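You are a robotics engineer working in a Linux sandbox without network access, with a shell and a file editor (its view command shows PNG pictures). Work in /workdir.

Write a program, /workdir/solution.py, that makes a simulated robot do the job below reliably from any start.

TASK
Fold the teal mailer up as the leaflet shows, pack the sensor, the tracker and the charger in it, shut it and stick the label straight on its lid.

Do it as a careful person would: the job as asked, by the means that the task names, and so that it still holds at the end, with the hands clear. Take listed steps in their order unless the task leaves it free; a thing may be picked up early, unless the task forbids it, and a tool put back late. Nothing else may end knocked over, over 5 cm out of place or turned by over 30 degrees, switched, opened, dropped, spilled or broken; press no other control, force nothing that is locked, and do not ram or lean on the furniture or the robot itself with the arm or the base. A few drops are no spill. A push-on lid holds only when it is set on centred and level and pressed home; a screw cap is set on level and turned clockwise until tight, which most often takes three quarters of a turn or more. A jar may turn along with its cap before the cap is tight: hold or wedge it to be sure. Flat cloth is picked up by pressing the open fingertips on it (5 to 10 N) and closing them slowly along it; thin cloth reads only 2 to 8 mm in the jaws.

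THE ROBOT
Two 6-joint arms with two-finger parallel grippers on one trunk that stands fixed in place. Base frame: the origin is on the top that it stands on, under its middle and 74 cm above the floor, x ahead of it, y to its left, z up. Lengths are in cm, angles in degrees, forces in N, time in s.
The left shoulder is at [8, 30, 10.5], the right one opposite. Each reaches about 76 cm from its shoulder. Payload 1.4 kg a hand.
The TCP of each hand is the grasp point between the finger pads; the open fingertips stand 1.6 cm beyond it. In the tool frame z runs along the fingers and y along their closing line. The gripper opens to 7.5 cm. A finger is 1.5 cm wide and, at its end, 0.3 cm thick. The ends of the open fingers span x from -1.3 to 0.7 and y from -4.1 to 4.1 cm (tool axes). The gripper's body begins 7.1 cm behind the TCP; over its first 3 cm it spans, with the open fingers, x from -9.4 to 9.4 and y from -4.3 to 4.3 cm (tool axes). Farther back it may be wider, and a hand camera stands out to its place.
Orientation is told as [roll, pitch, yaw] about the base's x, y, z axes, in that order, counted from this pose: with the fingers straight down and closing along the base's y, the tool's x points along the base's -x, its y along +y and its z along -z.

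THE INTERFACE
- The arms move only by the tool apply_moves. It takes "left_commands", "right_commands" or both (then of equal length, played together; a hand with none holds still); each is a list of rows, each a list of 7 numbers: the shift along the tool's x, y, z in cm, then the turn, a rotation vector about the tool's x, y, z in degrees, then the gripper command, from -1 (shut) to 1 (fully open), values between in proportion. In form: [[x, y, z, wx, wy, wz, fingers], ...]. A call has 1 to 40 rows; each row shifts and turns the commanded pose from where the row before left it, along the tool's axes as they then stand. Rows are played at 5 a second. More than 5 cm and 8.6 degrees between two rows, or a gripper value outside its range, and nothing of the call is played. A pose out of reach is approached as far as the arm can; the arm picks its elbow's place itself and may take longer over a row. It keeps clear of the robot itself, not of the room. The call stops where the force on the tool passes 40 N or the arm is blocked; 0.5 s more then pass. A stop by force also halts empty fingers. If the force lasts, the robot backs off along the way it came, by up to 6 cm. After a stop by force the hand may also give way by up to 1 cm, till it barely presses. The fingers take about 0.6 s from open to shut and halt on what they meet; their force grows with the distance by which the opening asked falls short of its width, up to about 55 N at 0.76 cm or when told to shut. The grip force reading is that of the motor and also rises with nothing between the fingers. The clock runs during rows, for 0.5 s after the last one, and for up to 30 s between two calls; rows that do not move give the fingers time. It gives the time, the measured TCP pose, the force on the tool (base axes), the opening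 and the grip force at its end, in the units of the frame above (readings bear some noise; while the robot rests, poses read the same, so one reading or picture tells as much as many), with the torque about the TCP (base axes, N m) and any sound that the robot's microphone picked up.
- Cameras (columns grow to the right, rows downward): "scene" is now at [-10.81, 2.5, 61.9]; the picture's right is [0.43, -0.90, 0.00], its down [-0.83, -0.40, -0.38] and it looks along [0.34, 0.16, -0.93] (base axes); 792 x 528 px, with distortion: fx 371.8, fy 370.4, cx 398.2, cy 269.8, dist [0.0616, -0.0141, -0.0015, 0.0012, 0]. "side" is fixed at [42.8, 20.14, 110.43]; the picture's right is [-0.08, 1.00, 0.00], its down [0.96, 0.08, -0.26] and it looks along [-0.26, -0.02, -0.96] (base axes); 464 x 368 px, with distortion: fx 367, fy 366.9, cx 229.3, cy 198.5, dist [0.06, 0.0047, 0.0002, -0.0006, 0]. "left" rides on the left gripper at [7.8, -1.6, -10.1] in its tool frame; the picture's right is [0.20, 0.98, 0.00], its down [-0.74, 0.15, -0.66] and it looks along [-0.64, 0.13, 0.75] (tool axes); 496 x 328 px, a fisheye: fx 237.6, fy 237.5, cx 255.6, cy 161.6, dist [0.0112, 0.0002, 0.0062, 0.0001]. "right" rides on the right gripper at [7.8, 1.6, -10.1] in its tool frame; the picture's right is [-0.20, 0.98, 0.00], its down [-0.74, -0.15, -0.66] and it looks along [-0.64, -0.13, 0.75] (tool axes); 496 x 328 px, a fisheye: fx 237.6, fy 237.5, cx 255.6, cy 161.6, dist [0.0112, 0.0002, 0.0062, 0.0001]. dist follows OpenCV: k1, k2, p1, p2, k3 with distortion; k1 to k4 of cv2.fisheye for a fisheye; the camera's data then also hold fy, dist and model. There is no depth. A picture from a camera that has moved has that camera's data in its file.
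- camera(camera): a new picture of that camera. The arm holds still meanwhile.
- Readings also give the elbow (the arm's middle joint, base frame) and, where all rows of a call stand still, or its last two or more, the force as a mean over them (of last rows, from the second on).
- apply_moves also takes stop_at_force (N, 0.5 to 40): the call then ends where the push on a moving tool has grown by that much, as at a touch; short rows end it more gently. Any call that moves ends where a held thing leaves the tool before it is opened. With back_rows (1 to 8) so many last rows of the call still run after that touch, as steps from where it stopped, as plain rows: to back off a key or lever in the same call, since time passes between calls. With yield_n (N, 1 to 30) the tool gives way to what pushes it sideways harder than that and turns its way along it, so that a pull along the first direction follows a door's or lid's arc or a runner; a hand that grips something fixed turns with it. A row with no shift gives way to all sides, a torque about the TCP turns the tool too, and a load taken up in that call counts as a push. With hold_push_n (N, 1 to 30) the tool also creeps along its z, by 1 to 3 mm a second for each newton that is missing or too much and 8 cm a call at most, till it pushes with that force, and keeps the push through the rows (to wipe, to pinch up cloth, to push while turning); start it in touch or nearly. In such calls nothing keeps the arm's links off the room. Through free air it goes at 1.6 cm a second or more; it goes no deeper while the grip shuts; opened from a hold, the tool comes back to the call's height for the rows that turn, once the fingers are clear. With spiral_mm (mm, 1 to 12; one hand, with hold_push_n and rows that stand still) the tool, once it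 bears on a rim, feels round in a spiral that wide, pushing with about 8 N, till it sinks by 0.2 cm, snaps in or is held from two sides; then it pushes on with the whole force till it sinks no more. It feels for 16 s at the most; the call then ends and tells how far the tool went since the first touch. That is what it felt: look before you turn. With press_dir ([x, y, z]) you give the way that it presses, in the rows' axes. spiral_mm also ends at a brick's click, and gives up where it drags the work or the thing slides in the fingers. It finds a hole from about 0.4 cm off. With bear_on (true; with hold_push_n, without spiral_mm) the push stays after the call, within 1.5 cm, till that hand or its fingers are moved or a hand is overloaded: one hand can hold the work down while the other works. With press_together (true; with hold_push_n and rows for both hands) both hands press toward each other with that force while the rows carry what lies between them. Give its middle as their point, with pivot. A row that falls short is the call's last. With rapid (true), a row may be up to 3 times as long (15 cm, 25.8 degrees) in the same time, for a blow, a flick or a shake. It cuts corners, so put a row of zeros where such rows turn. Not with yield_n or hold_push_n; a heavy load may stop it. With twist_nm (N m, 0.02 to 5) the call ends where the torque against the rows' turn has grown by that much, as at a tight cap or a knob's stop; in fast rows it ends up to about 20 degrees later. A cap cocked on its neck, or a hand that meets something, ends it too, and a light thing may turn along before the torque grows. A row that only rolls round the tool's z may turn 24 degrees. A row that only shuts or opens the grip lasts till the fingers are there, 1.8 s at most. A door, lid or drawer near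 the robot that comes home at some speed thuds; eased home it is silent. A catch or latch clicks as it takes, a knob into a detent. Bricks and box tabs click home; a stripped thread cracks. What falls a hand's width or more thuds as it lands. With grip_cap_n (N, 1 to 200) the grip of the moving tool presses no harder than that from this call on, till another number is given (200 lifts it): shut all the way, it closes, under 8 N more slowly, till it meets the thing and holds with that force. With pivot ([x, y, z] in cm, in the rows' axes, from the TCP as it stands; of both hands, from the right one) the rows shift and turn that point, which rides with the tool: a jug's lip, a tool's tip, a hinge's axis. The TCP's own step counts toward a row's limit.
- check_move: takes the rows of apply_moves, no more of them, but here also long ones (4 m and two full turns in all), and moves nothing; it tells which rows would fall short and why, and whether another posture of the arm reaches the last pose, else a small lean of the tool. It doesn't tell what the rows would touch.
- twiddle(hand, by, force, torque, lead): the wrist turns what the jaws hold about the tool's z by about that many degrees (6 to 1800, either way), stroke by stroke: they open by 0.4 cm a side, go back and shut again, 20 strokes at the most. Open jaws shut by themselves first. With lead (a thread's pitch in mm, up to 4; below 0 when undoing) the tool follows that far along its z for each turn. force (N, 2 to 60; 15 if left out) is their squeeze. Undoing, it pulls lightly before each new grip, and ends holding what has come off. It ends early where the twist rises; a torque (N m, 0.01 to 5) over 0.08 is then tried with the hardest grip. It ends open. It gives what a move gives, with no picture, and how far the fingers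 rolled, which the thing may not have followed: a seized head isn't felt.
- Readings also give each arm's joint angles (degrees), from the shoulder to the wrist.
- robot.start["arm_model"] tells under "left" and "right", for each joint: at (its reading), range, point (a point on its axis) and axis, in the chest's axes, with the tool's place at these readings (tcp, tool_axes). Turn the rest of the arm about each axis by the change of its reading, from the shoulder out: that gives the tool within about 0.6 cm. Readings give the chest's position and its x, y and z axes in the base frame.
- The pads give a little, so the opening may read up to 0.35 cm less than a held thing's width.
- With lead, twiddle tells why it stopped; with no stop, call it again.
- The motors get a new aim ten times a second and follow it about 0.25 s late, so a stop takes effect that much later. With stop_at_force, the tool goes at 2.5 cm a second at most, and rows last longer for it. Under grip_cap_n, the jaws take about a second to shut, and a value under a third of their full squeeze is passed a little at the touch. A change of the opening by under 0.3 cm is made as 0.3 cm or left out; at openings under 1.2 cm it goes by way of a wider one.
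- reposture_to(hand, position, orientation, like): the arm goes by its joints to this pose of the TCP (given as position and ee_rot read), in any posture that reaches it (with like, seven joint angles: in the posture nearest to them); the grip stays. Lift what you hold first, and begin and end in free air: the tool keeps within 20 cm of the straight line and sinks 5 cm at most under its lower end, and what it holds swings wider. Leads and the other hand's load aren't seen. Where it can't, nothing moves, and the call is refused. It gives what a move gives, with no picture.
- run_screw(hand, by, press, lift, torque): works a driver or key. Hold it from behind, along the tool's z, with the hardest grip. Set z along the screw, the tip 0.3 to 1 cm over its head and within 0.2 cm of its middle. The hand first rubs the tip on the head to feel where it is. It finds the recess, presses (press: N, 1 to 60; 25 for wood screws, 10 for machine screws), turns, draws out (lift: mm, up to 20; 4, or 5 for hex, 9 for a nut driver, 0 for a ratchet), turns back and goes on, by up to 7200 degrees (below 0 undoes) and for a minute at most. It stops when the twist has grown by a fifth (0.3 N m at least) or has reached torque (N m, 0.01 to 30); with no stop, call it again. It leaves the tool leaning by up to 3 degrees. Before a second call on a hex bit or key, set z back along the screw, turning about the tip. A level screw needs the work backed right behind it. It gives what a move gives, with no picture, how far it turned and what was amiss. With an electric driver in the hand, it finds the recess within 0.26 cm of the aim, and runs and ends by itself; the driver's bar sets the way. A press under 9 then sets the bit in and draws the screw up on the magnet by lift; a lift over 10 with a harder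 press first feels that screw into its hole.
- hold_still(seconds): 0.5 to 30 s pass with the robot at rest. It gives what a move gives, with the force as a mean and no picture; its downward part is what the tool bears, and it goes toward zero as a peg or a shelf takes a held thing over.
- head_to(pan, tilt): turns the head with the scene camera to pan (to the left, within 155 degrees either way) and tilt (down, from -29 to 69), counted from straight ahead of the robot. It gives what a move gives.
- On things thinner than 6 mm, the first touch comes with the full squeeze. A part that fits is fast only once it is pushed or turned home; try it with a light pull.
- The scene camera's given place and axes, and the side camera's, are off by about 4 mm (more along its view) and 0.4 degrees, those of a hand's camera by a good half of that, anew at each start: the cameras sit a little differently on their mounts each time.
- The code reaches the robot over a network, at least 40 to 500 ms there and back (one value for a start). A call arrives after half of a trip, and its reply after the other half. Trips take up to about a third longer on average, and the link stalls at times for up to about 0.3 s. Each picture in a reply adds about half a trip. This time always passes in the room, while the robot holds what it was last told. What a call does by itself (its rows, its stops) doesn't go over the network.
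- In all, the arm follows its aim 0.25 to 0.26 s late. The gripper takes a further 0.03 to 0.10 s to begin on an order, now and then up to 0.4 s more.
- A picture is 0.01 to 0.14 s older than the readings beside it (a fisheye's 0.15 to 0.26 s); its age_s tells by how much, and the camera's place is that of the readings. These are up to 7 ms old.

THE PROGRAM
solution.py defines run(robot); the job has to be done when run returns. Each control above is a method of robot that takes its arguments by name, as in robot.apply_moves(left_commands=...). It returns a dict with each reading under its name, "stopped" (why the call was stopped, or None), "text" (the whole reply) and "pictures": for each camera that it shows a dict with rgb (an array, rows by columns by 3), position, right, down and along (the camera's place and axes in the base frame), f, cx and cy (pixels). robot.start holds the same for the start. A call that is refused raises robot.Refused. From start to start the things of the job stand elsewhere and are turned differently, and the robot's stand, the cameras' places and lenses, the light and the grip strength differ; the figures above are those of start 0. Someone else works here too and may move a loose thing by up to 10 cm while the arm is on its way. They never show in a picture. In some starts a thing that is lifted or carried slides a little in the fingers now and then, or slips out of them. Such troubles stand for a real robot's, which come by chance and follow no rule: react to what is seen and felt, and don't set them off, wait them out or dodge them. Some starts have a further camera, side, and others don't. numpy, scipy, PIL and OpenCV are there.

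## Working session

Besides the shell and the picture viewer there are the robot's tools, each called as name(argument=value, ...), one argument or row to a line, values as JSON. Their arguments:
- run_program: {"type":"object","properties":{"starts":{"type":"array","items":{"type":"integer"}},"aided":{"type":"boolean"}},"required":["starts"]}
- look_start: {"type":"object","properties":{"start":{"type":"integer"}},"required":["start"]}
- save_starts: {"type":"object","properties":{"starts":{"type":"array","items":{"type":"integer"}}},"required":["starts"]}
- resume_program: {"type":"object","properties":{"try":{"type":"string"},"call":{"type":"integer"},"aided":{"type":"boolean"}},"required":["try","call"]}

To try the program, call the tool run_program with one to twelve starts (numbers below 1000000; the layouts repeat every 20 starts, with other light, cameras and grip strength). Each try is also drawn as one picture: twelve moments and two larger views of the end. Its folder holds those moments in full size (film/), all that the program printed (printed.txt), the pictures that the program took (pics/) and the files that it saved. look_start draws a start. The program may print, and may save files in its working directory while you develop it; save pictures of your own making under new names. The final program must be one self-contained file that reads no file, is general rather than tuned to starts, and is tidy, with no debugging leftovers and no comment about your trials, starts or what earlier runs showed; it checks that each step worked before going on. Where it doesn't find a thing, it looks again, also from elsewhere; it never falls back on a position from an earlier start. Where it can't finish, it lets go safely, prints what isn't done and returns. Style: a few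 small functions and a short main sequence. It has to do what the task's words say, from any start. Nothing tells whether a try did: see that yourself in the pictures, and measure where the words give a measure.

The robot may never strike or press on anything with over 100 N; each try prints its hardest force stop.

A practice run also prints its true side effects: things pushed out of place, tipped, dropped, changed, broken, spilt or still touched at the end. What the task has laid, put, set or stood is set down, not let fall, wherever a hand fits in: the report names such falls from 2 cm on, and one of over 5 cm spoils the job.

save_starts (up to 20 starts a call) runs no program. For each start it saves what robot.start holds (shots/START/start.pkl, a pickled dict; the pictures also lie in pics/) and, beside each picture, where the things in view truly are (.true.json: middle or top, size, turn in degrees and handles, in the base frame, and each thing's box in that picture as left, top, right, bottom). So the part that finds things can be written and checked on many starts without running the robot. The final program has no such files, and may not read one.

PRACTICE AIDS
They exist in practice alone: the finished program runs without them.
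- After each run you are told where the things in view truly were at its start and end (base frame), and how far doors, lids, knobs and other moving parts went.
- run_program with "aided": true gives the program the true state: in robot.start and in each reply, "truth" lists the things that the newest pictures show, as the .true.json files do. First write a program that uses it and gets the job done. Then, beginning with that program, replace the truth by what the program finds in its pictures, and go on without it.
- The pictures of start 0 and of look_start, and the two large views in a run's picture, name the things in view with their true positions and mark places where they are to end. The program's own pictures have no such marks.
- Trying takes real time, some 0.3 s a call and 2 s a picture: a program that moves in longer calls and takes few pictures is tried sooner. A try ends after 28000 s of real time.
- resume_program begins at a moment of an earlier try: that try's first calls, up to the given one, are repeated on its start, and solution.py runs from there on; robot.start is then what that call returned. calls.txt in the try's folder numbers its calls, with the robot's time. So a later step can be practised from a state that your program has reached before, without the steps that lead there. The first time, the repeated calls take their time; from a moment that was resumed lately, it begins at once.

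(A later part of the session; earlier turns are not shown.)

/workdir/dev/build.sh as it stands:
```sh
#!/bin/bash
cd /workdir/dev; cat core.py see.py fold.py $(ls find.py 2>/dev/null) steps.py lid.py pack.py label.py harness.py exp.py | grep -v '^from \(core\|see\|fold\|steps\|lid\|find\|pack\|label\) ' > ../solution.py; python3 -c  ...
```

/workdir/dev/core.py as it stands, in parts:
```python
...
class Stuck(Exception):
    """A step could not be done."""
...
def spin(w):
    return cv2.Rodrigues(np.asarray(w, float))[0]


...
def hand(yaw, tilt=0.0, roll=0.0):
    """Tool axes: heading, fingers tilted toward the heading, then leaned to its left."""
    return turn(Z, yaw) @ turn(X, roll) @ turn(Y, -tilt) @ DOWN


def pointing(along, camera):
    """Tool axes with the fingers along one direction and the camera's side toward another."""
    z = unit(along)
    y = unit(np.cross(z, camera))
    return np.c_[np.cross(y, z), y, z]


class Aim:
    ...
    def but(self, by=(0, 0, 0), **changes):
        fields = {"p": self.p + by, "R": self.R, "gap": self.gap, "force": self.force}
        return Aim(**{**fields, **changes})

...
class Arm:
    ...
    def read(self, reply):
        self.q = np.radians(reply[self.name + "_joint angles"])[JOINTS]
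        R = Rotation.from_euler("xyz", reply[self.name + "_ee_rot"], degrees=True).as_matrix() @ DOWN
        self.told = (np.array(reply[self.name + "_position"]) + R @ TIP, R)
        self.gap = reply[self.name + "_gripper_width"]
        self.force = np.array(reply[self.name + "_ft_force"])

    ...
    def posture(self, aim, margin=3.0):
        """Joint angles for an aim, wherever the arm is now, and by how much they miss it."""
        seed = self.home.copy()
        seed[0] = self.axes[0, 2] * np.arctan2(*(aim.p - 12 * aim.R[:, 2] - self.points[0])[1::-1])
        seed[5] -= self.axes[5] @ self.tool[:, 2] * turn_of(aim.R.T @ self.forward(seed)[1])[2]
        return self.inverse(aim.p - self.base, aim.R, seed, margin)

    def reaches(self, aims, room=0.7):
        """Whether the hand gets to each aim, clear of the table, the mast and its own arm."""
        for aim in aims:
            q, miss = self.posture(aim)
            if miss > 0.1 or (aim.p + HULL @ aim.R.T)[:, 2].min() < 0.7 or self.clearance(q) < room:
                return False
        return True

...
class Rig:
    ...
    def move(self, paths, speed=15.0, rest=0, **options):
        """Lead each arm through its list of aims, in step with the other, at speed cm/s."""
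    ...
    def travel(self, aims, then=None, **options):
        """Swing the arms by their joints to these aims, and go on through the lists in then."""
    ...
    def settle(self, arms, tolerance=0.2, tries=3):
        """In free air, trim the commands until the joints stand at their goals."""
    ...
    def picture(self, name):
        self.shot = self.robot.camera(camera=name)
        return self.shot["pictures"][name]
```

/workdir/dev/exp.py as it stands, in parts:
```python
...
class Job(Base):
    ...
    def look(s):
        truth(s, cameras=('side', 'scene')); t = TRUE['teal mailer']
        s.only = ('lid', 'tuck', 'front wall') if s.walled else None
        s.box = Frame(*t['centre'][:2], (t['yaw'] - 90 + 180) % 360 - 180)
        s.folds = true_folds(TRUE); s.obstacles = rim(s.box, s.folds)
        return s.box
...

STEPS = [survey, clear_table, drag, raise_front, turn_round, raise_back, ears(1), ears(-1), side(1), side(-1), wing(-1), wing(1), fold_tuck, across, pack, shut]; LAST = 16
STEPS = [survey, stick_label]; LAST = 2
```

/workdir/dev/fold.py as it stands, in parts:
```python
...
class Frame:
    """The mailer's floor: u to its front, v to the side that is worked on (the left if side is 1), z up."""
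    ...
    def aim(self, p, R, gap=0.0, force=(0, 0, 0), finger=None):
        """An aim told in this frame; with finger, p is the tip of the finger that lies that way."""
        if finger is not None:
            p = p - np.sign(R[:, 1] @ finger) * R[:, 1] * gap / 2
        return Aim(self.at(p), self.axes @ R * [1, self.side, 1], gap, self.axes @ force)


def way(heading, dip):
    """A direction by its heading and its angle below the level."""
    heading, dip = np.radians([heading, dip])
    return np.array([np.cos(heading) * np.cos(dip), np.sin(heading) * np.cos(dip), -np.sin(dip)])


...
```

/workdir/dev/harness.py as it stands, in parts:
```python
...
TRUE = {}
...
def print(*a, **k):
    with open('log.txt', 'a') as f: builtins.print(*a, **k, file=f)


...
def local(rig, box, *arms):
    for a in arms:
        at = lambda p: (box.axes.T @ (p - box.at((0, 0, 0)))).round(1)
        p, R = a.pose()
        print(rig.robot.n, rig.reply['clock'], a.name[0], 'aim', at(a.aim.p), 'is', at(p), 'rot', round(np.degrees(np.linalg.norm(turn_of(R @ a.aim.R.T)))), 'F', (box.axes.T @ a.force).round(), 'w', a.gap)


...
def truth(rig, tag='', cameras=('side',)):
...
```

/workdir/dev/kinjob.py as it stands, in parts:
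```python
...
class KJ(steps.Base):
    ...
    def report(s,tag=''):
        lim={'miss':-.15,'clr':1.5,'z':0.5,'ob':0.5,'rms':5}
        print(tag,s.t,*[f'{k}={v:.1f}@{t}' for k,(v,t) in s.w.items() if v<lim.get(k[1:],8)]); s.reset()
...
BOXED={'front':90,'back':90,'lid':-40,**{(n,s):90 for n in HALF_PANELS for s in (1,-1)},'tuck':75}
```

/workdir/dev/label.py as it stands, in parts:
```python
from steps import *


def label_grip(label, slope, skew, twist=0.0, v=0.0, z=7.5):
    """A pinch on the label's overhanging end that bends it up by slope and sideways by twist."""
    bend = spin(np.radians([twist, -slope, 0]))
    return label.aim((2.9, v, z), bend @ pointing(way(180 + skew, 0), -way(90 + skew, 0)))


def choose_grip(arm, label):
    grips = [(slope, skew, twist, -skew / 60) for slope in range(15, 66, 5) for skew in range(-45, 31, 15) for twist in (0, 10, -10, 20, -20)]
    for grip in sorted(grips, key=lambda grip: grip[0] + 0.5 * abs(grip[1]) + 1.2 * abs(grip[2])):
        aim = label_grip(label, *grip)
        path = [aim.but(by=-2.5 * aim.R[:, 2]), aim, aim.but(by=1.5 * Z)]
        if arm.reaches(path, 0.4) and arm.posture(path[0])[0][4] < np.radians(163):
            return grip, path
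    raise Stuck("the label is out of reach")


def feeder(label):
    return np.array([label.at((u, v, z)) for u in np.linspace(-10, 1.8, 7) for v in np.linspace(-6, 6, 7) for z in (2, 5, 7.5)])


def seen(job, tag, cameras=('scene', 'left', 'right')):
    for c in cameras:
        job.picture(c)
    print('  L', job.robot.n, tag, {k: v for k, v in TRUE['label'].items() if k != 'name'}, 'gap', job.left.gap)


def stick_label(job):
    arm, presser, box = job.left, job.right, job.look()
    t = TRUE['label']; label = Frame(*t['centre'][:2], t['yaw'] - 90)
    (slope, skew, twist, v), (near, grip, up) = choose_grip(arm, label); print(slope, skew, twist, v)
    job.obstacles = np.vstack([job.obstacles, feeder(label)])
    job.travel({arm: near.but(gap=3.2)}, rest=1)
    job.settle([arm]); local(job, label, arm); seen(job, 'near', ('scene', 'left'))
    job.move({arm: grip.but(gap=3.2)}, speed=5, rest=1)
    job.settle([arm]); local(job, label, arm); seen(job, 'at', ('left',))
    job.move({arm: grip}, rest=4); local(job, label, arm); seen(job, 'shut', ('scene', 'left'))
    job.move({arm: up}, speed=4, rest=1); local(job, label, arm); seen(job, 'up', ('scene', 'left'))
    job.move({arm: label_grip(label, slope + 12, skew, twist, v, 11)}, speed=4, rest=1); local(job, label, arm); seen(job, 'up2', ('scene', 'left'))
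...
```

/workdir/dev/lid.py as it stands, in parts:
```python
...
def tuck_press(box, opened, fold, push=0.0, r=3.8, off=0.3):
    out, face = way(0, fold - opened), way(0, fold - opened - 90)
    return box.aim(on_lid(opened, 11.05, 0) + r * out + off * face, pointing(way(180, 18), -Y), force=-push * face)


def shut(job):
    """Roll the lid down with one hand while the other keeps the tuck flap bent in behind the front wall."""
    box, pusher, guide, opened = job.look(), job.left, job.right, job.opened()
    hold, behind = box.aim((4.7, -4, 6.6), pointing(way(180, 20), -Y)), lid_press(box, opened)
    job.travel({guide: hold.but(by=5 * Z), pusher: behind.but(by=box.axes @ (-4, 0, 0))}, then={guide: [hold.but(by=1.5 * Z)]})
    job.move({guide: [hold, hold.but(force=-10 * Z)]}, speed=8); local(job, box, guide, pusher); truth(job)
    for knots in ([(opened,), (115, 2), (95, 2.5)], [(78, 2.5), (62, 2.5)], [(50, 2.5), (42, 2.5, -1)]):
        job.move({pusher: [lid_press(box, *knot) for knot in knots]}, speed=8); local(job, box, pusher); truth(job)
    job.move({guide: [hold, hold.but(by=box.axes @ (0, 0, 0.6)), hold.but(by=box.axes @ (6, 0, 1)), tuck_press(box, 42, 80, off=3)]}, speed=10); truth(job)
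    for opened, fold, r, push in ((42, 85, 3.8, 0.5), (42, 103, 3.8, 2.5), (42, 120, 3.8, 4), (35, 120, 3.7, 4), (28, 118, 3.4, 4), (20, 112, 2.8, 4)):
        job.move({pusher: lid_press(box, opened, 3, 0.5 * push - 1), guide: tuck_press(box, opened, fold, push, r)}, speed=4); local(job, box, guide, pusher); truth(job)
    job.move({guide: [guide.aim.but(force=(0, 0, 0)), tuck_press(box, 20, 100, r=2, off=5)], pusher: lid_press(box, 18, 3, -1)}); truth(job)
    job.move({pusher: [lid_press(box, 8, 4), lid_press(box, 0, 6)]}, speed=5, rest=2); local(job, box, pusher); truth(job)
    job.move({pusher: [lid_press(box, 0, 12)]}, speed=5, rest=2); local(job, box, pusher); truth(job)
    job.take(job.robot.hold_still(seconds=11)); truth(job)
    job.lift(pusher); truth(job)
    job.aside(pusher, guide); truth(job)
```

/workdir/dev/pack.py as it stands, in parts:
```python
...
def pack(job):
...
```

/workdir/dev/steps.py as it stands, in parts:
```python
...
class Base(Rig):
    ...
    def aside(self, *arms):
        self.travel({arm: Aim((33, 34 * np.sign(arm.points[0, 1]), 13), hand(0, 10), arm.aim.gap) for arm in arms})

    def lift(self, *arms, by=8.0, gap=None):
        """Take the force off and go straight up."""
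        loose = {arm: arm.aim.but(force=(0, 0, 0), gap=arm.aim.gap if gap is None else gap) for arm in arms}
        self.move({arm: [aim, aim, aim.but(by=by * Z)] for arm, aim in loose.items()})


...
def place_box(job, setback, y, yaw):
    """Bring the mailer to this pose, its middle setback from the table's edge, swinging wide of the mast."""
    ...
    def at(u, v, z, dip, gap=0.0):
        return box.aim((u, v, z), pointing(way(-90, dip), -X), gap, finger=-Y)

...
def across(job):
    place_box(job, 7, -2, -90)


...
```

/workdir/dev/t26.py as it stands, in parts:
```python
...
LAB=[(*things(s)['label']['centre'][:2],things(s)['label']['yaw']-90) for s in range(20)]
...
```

View /workdir/view/a.png

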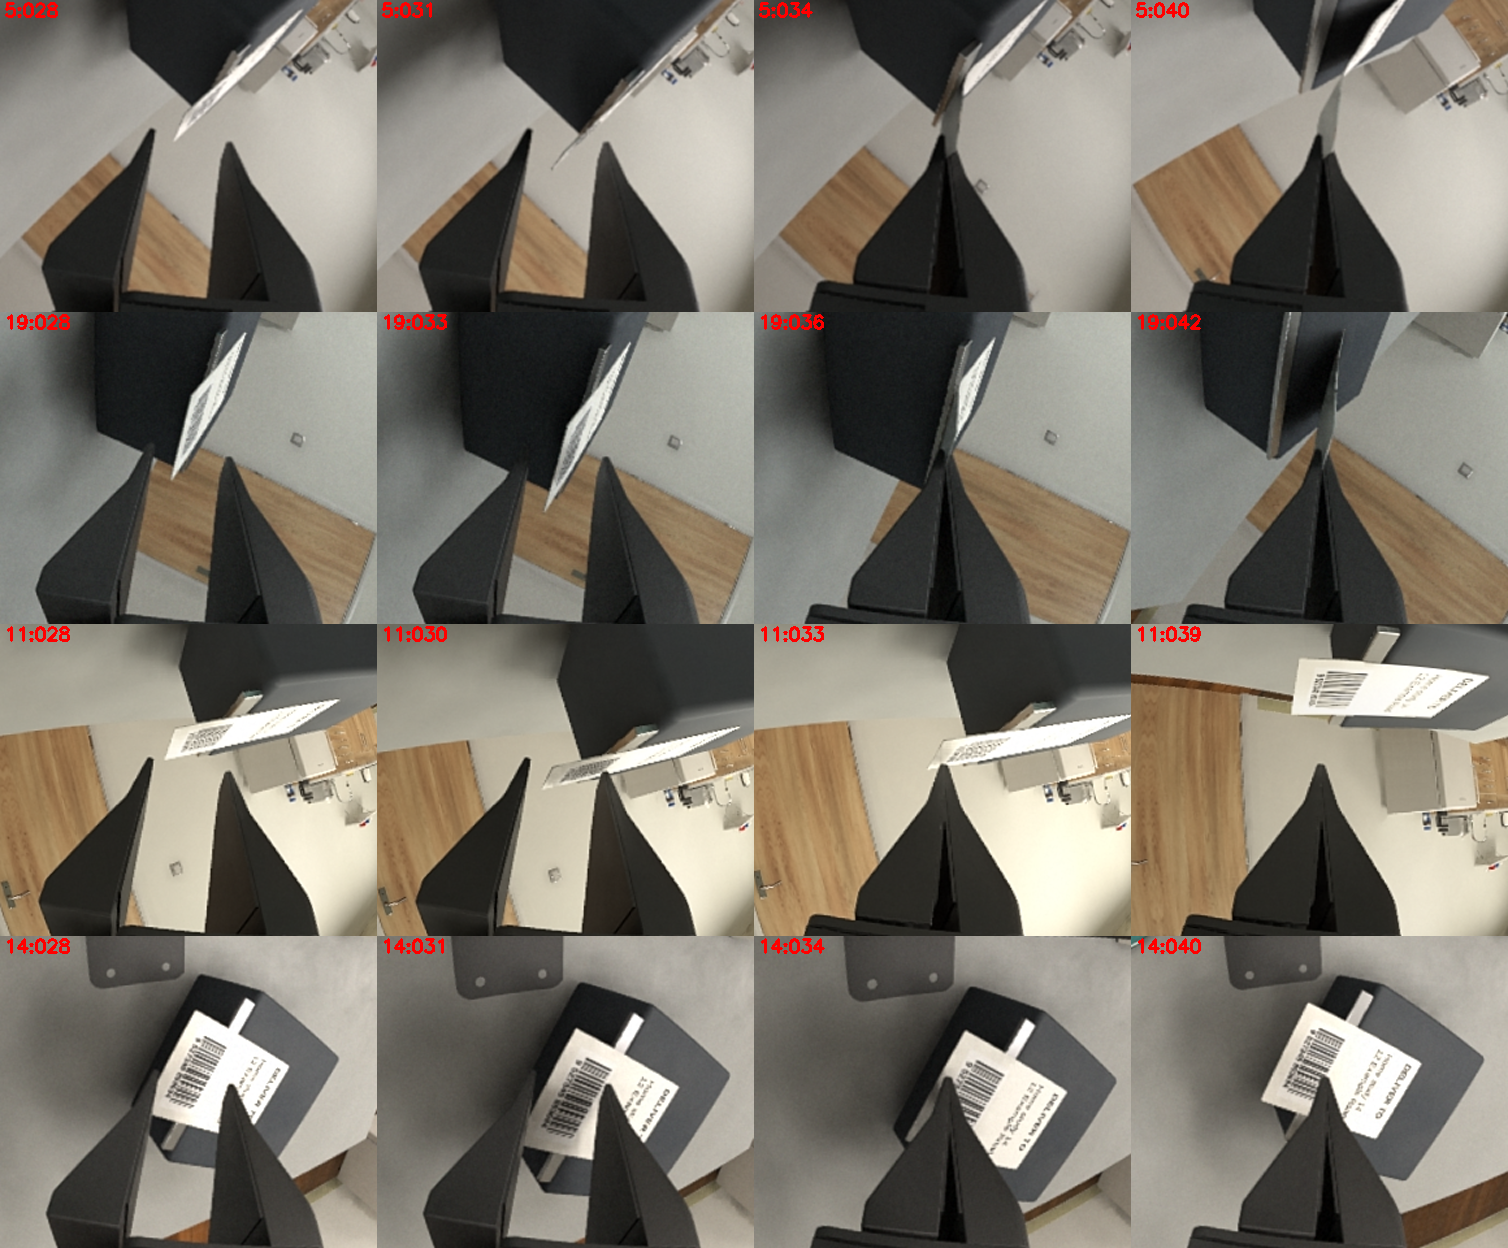

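```bash
cd /workdir/dev
python3 - <<'E'
s=open('label.py').read()
s='''from steps import *


def label_axes(slope, skew, twist=0.0):
    """Hand axes in the label's frame for a pinch that bends its end up by slope and sideways by twist."""
    return spin(np.radians([twist, -slope, 0])) @ pointing(way(180 + skew, 0), -way(90 + skew, 0))


def scoop(label, slope, skew, twist):
    """Aims that bring one finger under the label's overhanging end, bend that up and close on it."""
    R = label_axes(slope, skew, twist)

    def lifted(share, gap):
        tip = (1.6, -skew / 60, 7.5) + 2.65 * way(0, -share * slope) - 1.4 * way(0, -slope)
        return label.aim(tip, R, gap, finger=-Z)

    under = lifted(0, 3.8)
    return [under.but(by=label.axes @ (1.5, 0, 1)), under.but(by=label.axes @ (1, 0, -0.2)), under, lifted(0.35, 3), lifted(0.7, 2), lifted(1, 1), lifted(1, 0)]


def choose_grip(arm, label):
    grips = [(slope, skew, twist) for slope in range(15, 71, 5) for skew in range(-45, 31, 15) for twist in (0, 10, -10)]
    for grip in sorted(grips, key=lambda grip: grip[0] + 0.5 * abs(grip[1]) + 2 * abs(grip[2])):
        path = scoop(label, *grip)
        if arm.reaches(path[::2], 0.4) and arm.posture(path[2])[0][4] < np.radians(163):
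            return grip, path
    raise Stuck("the label is out of reach")


def feeder(label):
    return np.array([label.at((u, v, z)) for u in np.linspace(-10, 1.8, 7) for v in np.linspace(-6, 6, 7) for z in (2, 5, 7.5)])


def seen(job, tag, cameras=('scene', 'left', 'right'), goal=None):
    for c in cameras:
        job.picture(c)
    t = TRUE['label']
    print('  L', job.robot.n, tag, (goal.axes.T @ (t['centre'] - goal.at((0, 0, 0)))).round(1), round((t['yaw'] - 90 - goal.yaw + 180) % 360 - 180), t['tilt'], t['foot_top_z'], 'gap', job.left.gap)


def take_label(job):
    arm, box = job.left, job.look()
    t = TRUE['label']; label = Frame(*t['centre'][:2], t['yaw'] - 90)
    (slope, skew, twist), path = choose_grip(arm, label); print(slope, skew, twist)
    job.obstacles = np.vstack([job.obstacles, feeder(label)])
    job.travel({arm: path[0]}, then={arm: path[1:2]}, rest=1)
    job.settle([arm]); local(job, label, arm); seen(job, 'near', ('scene', 'left'), label)
    job.move({arm: path[2]}, speed=4, rest=1); local(job, label, arm); seen(job, 'at', ('left',), label)
    job.move({arm: path[3:6]}, speed=2, rest=1); local(job, label, arm); seen(job, 'bent', ('left',), label)
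    job.move({arm: path[6]}, speed=2, rest=4); local(job, label, arm); seen(job, 'shut', ('scene', 'left'), label)
    job.move({arm: label.aim((2.9, -skew / 60, 13), label_axes(slope + 20, skew, twist))}, speed=4, rest=1); local(job, label, arm); seen(job, 'up', ('scene', 'left'), label)
    job.skew = skew
    job.travel({arm: Frame(38, 22, 160).aim((0, 0, 20), label_axes(45, skew))}); seen(job, 'away', ('scene', 'left'), label)


def stick_label(job):
    arm, presser, box, skew = job.left, job.right, job.look(), job.skew
    goal, top = Frame(*box.at((0, 1.8, 0))[:2], box.yaw + 180), 6.45

    def lay(chord, above=0.0, slope=30):
        return goal.aim((-4.25, -skew / 60, top + above) + 7.05 * way(0, -chord), label_axes(slope, skew))

    press = goal.aim((-2, 0, top), hand(-20, 40), 3)
    job.travel({arm: lay(50, 2)}, rest=1)
    job.settle([arm]); local(job, goal, arm); seen(job, 'hover', goal=goal)
    for chord in (50, 36, 22, 8):
        job.move({arm: lay(chord)}, speed=4, rest=1); local(job, goal, arm); seen(job, f'lay {chord}', ('scene', 'left'), goal)
    job.travel({presser: press.but(by=4 * Z)})
    job.move({presser: [press, press.but(force=-6 * Z)]}, speed=6, rest=1); local(job, goal, presser); seen(job, 'pressed', goal=goal)
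    job.move({arm: arm.aim.but(gap=0.8)}, rest=2); seen(job, 'open', goal=goal)
    job.move({arm: arm.aim.but(by=goal.axes @ (3.5, 0, 0))}, speed=3, rest=1); local(job, goal, arm); seen(job, 'out', goal=goal)
    job.lift(arm)
    job.aside(arm); seen(job, 'gone', goal=goal)
    job.move({presser: presser.aim.but(by=goal.axes @ (5.5, 0, 0))}, speed=3); local(job, goal, presser)
    job.lift(presser, by=3); seen(job, 'free', ('scene', 'right'), goal)
    job.aside(presser); seen(job, 'end', ('scene',), goal)
    truth(job)
'''
open('label.py','w').write(s)
s=open('lid.py').read()
s=s.replace("pointing(way(180, 18), -Y), force=-push","pointing(way(145, 18), -Y), force=-push").replace("box.aim((4.7, -4, 6.6), pointing(way(180, 20), -Y))","box.aim((4.7, -3, 6.6), pointing(way(145, 20), -Y))")
open('lid.py','w').write(s)
s=open('steps.py').read()
s=s.replace("place_box(job, 7, -2, -90)","place_box(job, 8, -6, -55)")
open('steps.py','w').write(s)
s=open('exp.py').read()
s=s.replace("STEPS = [survey, stick_label]; LAST = 2\n","").replace("shut]; LAST = 16","shut, take_label, stick_label]; LAST = 18")
open('exp.py','w').write(s)
E
cat > t30.py <<'E'
from kinjob import *
import label as lb
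from t26 import LAB
lb.seen=lambda *a,**k:None
spots={"sensor": Frame(21.3,-32,100), "tracker": Frame(29.8,-35,0), "charger": Frame(29.8,-28,0)}
for pose in ((26,-6,-55),):
    j=KJ(Frame(*pose),BOXED,spots); print(pose)
    pack.pack(j); j.report('pack')
    lid.shut(j); j.report('shut')
    for s,l in enumerate(LAB):
        j=KJ(Frame(*pose),{**BOXED,'lid':90,'tuck':90})
        lb.TRUE={'label':{'centre':l,'yaw':l[2]+90}}
        try:
            print(s,lb.choose_grip(L,Frame(*l))[0],end=' ')
            lb.take_label(j); j.report('take')
            lb.stick_label(j); j.report('      stick')
        except Stuck as e: print(e)
E
time python3 t30.py
```

```text
(26, -6, -55)
pack 361 rJ4=2.7@224 rob=-0.2@209
shut 93 lob=-1.6@33
0 (20, -30, 0) take 84 lJ6=4.4@84
      stick 148 lJ6=5.9@1
1 (30, -30, 0) take 96 lJ4=4.1@23 lJ6=4.4@96
      stick 148 lJ6=5.9@1
2 (30, -15, 0) take 83 lJ4=6.4@17
      stick 145 arms=4.6@59
3 (40, 0, 0) take 77 lclr=0.4@23
      stick 144 arms=3.9@58
4 (25, -15, 0) take 91 lJ4=3.1@24
      stick 145 arms=4.6@59
5 (30, -45, 0) take 103 lJ4=4.6@24 lJ6=3.0@103
      stick 151 lJ6=4.0@1
6 (70, -15, 0) take 110 lJ4=6.3@45
      stick 145 arms=4.6@59
7 (50, -45, 0) take 110 lJ4=6.3@28 lJ6=3.0@110
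      stick 151 lJ6=4.0@1
8 (30, -15, 0) take 89 lJ4=6.4@22
      stick 145 arms=4.6@59
9 (35, -45, 0) take 94 lJ4=7.6@20 lJ6=3.0@94
      stick 151 lJ6=4.0@1
10 (30, -15, 0) take 89 lclr=0.5@26 lJ4=5.5@22
      stick 145 arms=4.6@59
11 (50, -45, 0) take 110 lJ4=3.0@26 lJ6=3.0@110
      stick 151 lJ6=4.0@1
12 (25, -15, 0) take 83 lJ4=3.0@18
      stick 145 arms=4.6@59
13 (20, -30, 0) take 95 lJ4=3.0@22 lJ6=4.4@95
      stick 148 lJ6=5.9@1
14 (65, 30, 0) take 83 lmiss=-4.9@41 lclr=0.8@20 lJ4=1.5@36
      stick 141 lclr=-0.3@68 lob=-0.4@21 arms=1.2@76
15 (15, 0, 0) take 79
      stick 144 arms=3.9@58
16 (40, 30, 0) take 85 lmiss=-1.6@42 lclr=0.9@21 lJ4=1.5@40
      stick 141 lclr=-0.3@68 lob=-0.4@21 arms=1.2@76
17 (20, -30, 0) take 90 lclr=0.7@24 lJ4=3.0@20 lJ6=4.4@90
      stick 148 lJ6=5.9@1
18 (25, -30, 0) take 88 lJ4=7.7@17 lJ6=4.4@88
      stick 148 lJ6=5.9@1
19 (20, -15, 0) take 85 lJ4=3.0@20
      stick 145 arms=4.6@59
real	0m26.700s
user	0m26.419s
sys	0m0.156s
```

```bash
cd /workdir; ls; ls dev; cat dev/build.sh; wc -l dev/*.py
```

```text
dev
pics
runs
shots
solution.py
start0
view
allv.pkl
build.sh
calib.pkl
core.py
data.py
dbg.py
exp.py
flat.py
fold.py
g1.py
g2.py
g3.py
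g4.py
geo.py
harness.py
kin.py
kinjob.py
label.py
lib0.py
lid.py
mj.py
mock.py
montage.py
mt.py
off.py
pack.py
pr.sh
see.py
steps.py
sysid.py
t1.py
t10.py
t11.py
t12.py
t13.py
t14.py
t15.py
t16.py
t17.py
t18.py
t19.py
t2.py
t20.py
t21.py
t22.py
t23.py
t24.py
t25.py
t26.py
t27.py
t28.py
t29.py
t3.py
t30.py
t4.py
t5.py
t6.py
t7.py
t8.py
t9.py
tc.py
te.py
tm.py
tv.py
#!/bin/bash
cd /workdir/dev; cat core.py see.py fold.py $(ls find.py 2>/dev/null) steps.py lid.py pack.py label.py harness.py exp.py | grep -v '^from \(core\|see\|fold\|steps\|lid\|find\|pack\|label\) ' > ../solution.py; python3 -c "import sys; sys.path.insert(0,'..'); import solution"
   313 dev/core.py
    11 dev/data.py
    22 dev/dbg.py
    24 dev/exp.py
    40 dev/flat.py
    62 dev/fold.py
    50 dev/g1.py
    22 dev/g2.py
    46 dev/g3.py
    44 dev/g4.py
    42 dev/geo.py
   108 dev/harness.py
    35 dev/kin.py
    36 dev/kinjob.py
    77 dev/label.py
    73 dev/lib0.py
    84 dev/lid.py
    22 dev/mj.py
   167 dev/mock.py
    17 dev/montage.py
    15 dev/mt.py
    15 dev/off.py
    75 dev/pack.py
   162 dev/see.py
   259 dev/steps.py
    19 dev/sysid.py
    20 dev/t1.py
    13 dev/t10.py
    23 dev/t11.py
    31 dev/t12.py
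     8 dev/t13.py
    30 dev/t14.py
    20 dev/t15.py
     7 dev/t16.py
     8 dev/t17.py
    15 dev/t18.py
     8 dev/t19.py
    16 dev/t2.py
    15 dev/t20.py
     3 dev/t21.py
     5 dev/t22.py
    17 dev/t23.py
    30 dev/t24.py
    13 dev/t25.py
    31 dev/t26.py
    20 dev/t27.py
     8 dev/t28.py
     8 dev/t29.py
    24 dev/t3.py
    17 dev/t30.py
    20 dev/t4.py
    14 dev/t5.py
     7 dev/t6.py
    12 dev/t7.py
     6 dev/t8.py
    20 dev/t9.py
    23 dev/tc.py
     9 dev/te.py
    30 dev/tm.py
    19 dev/tv.py
  2390 total
```

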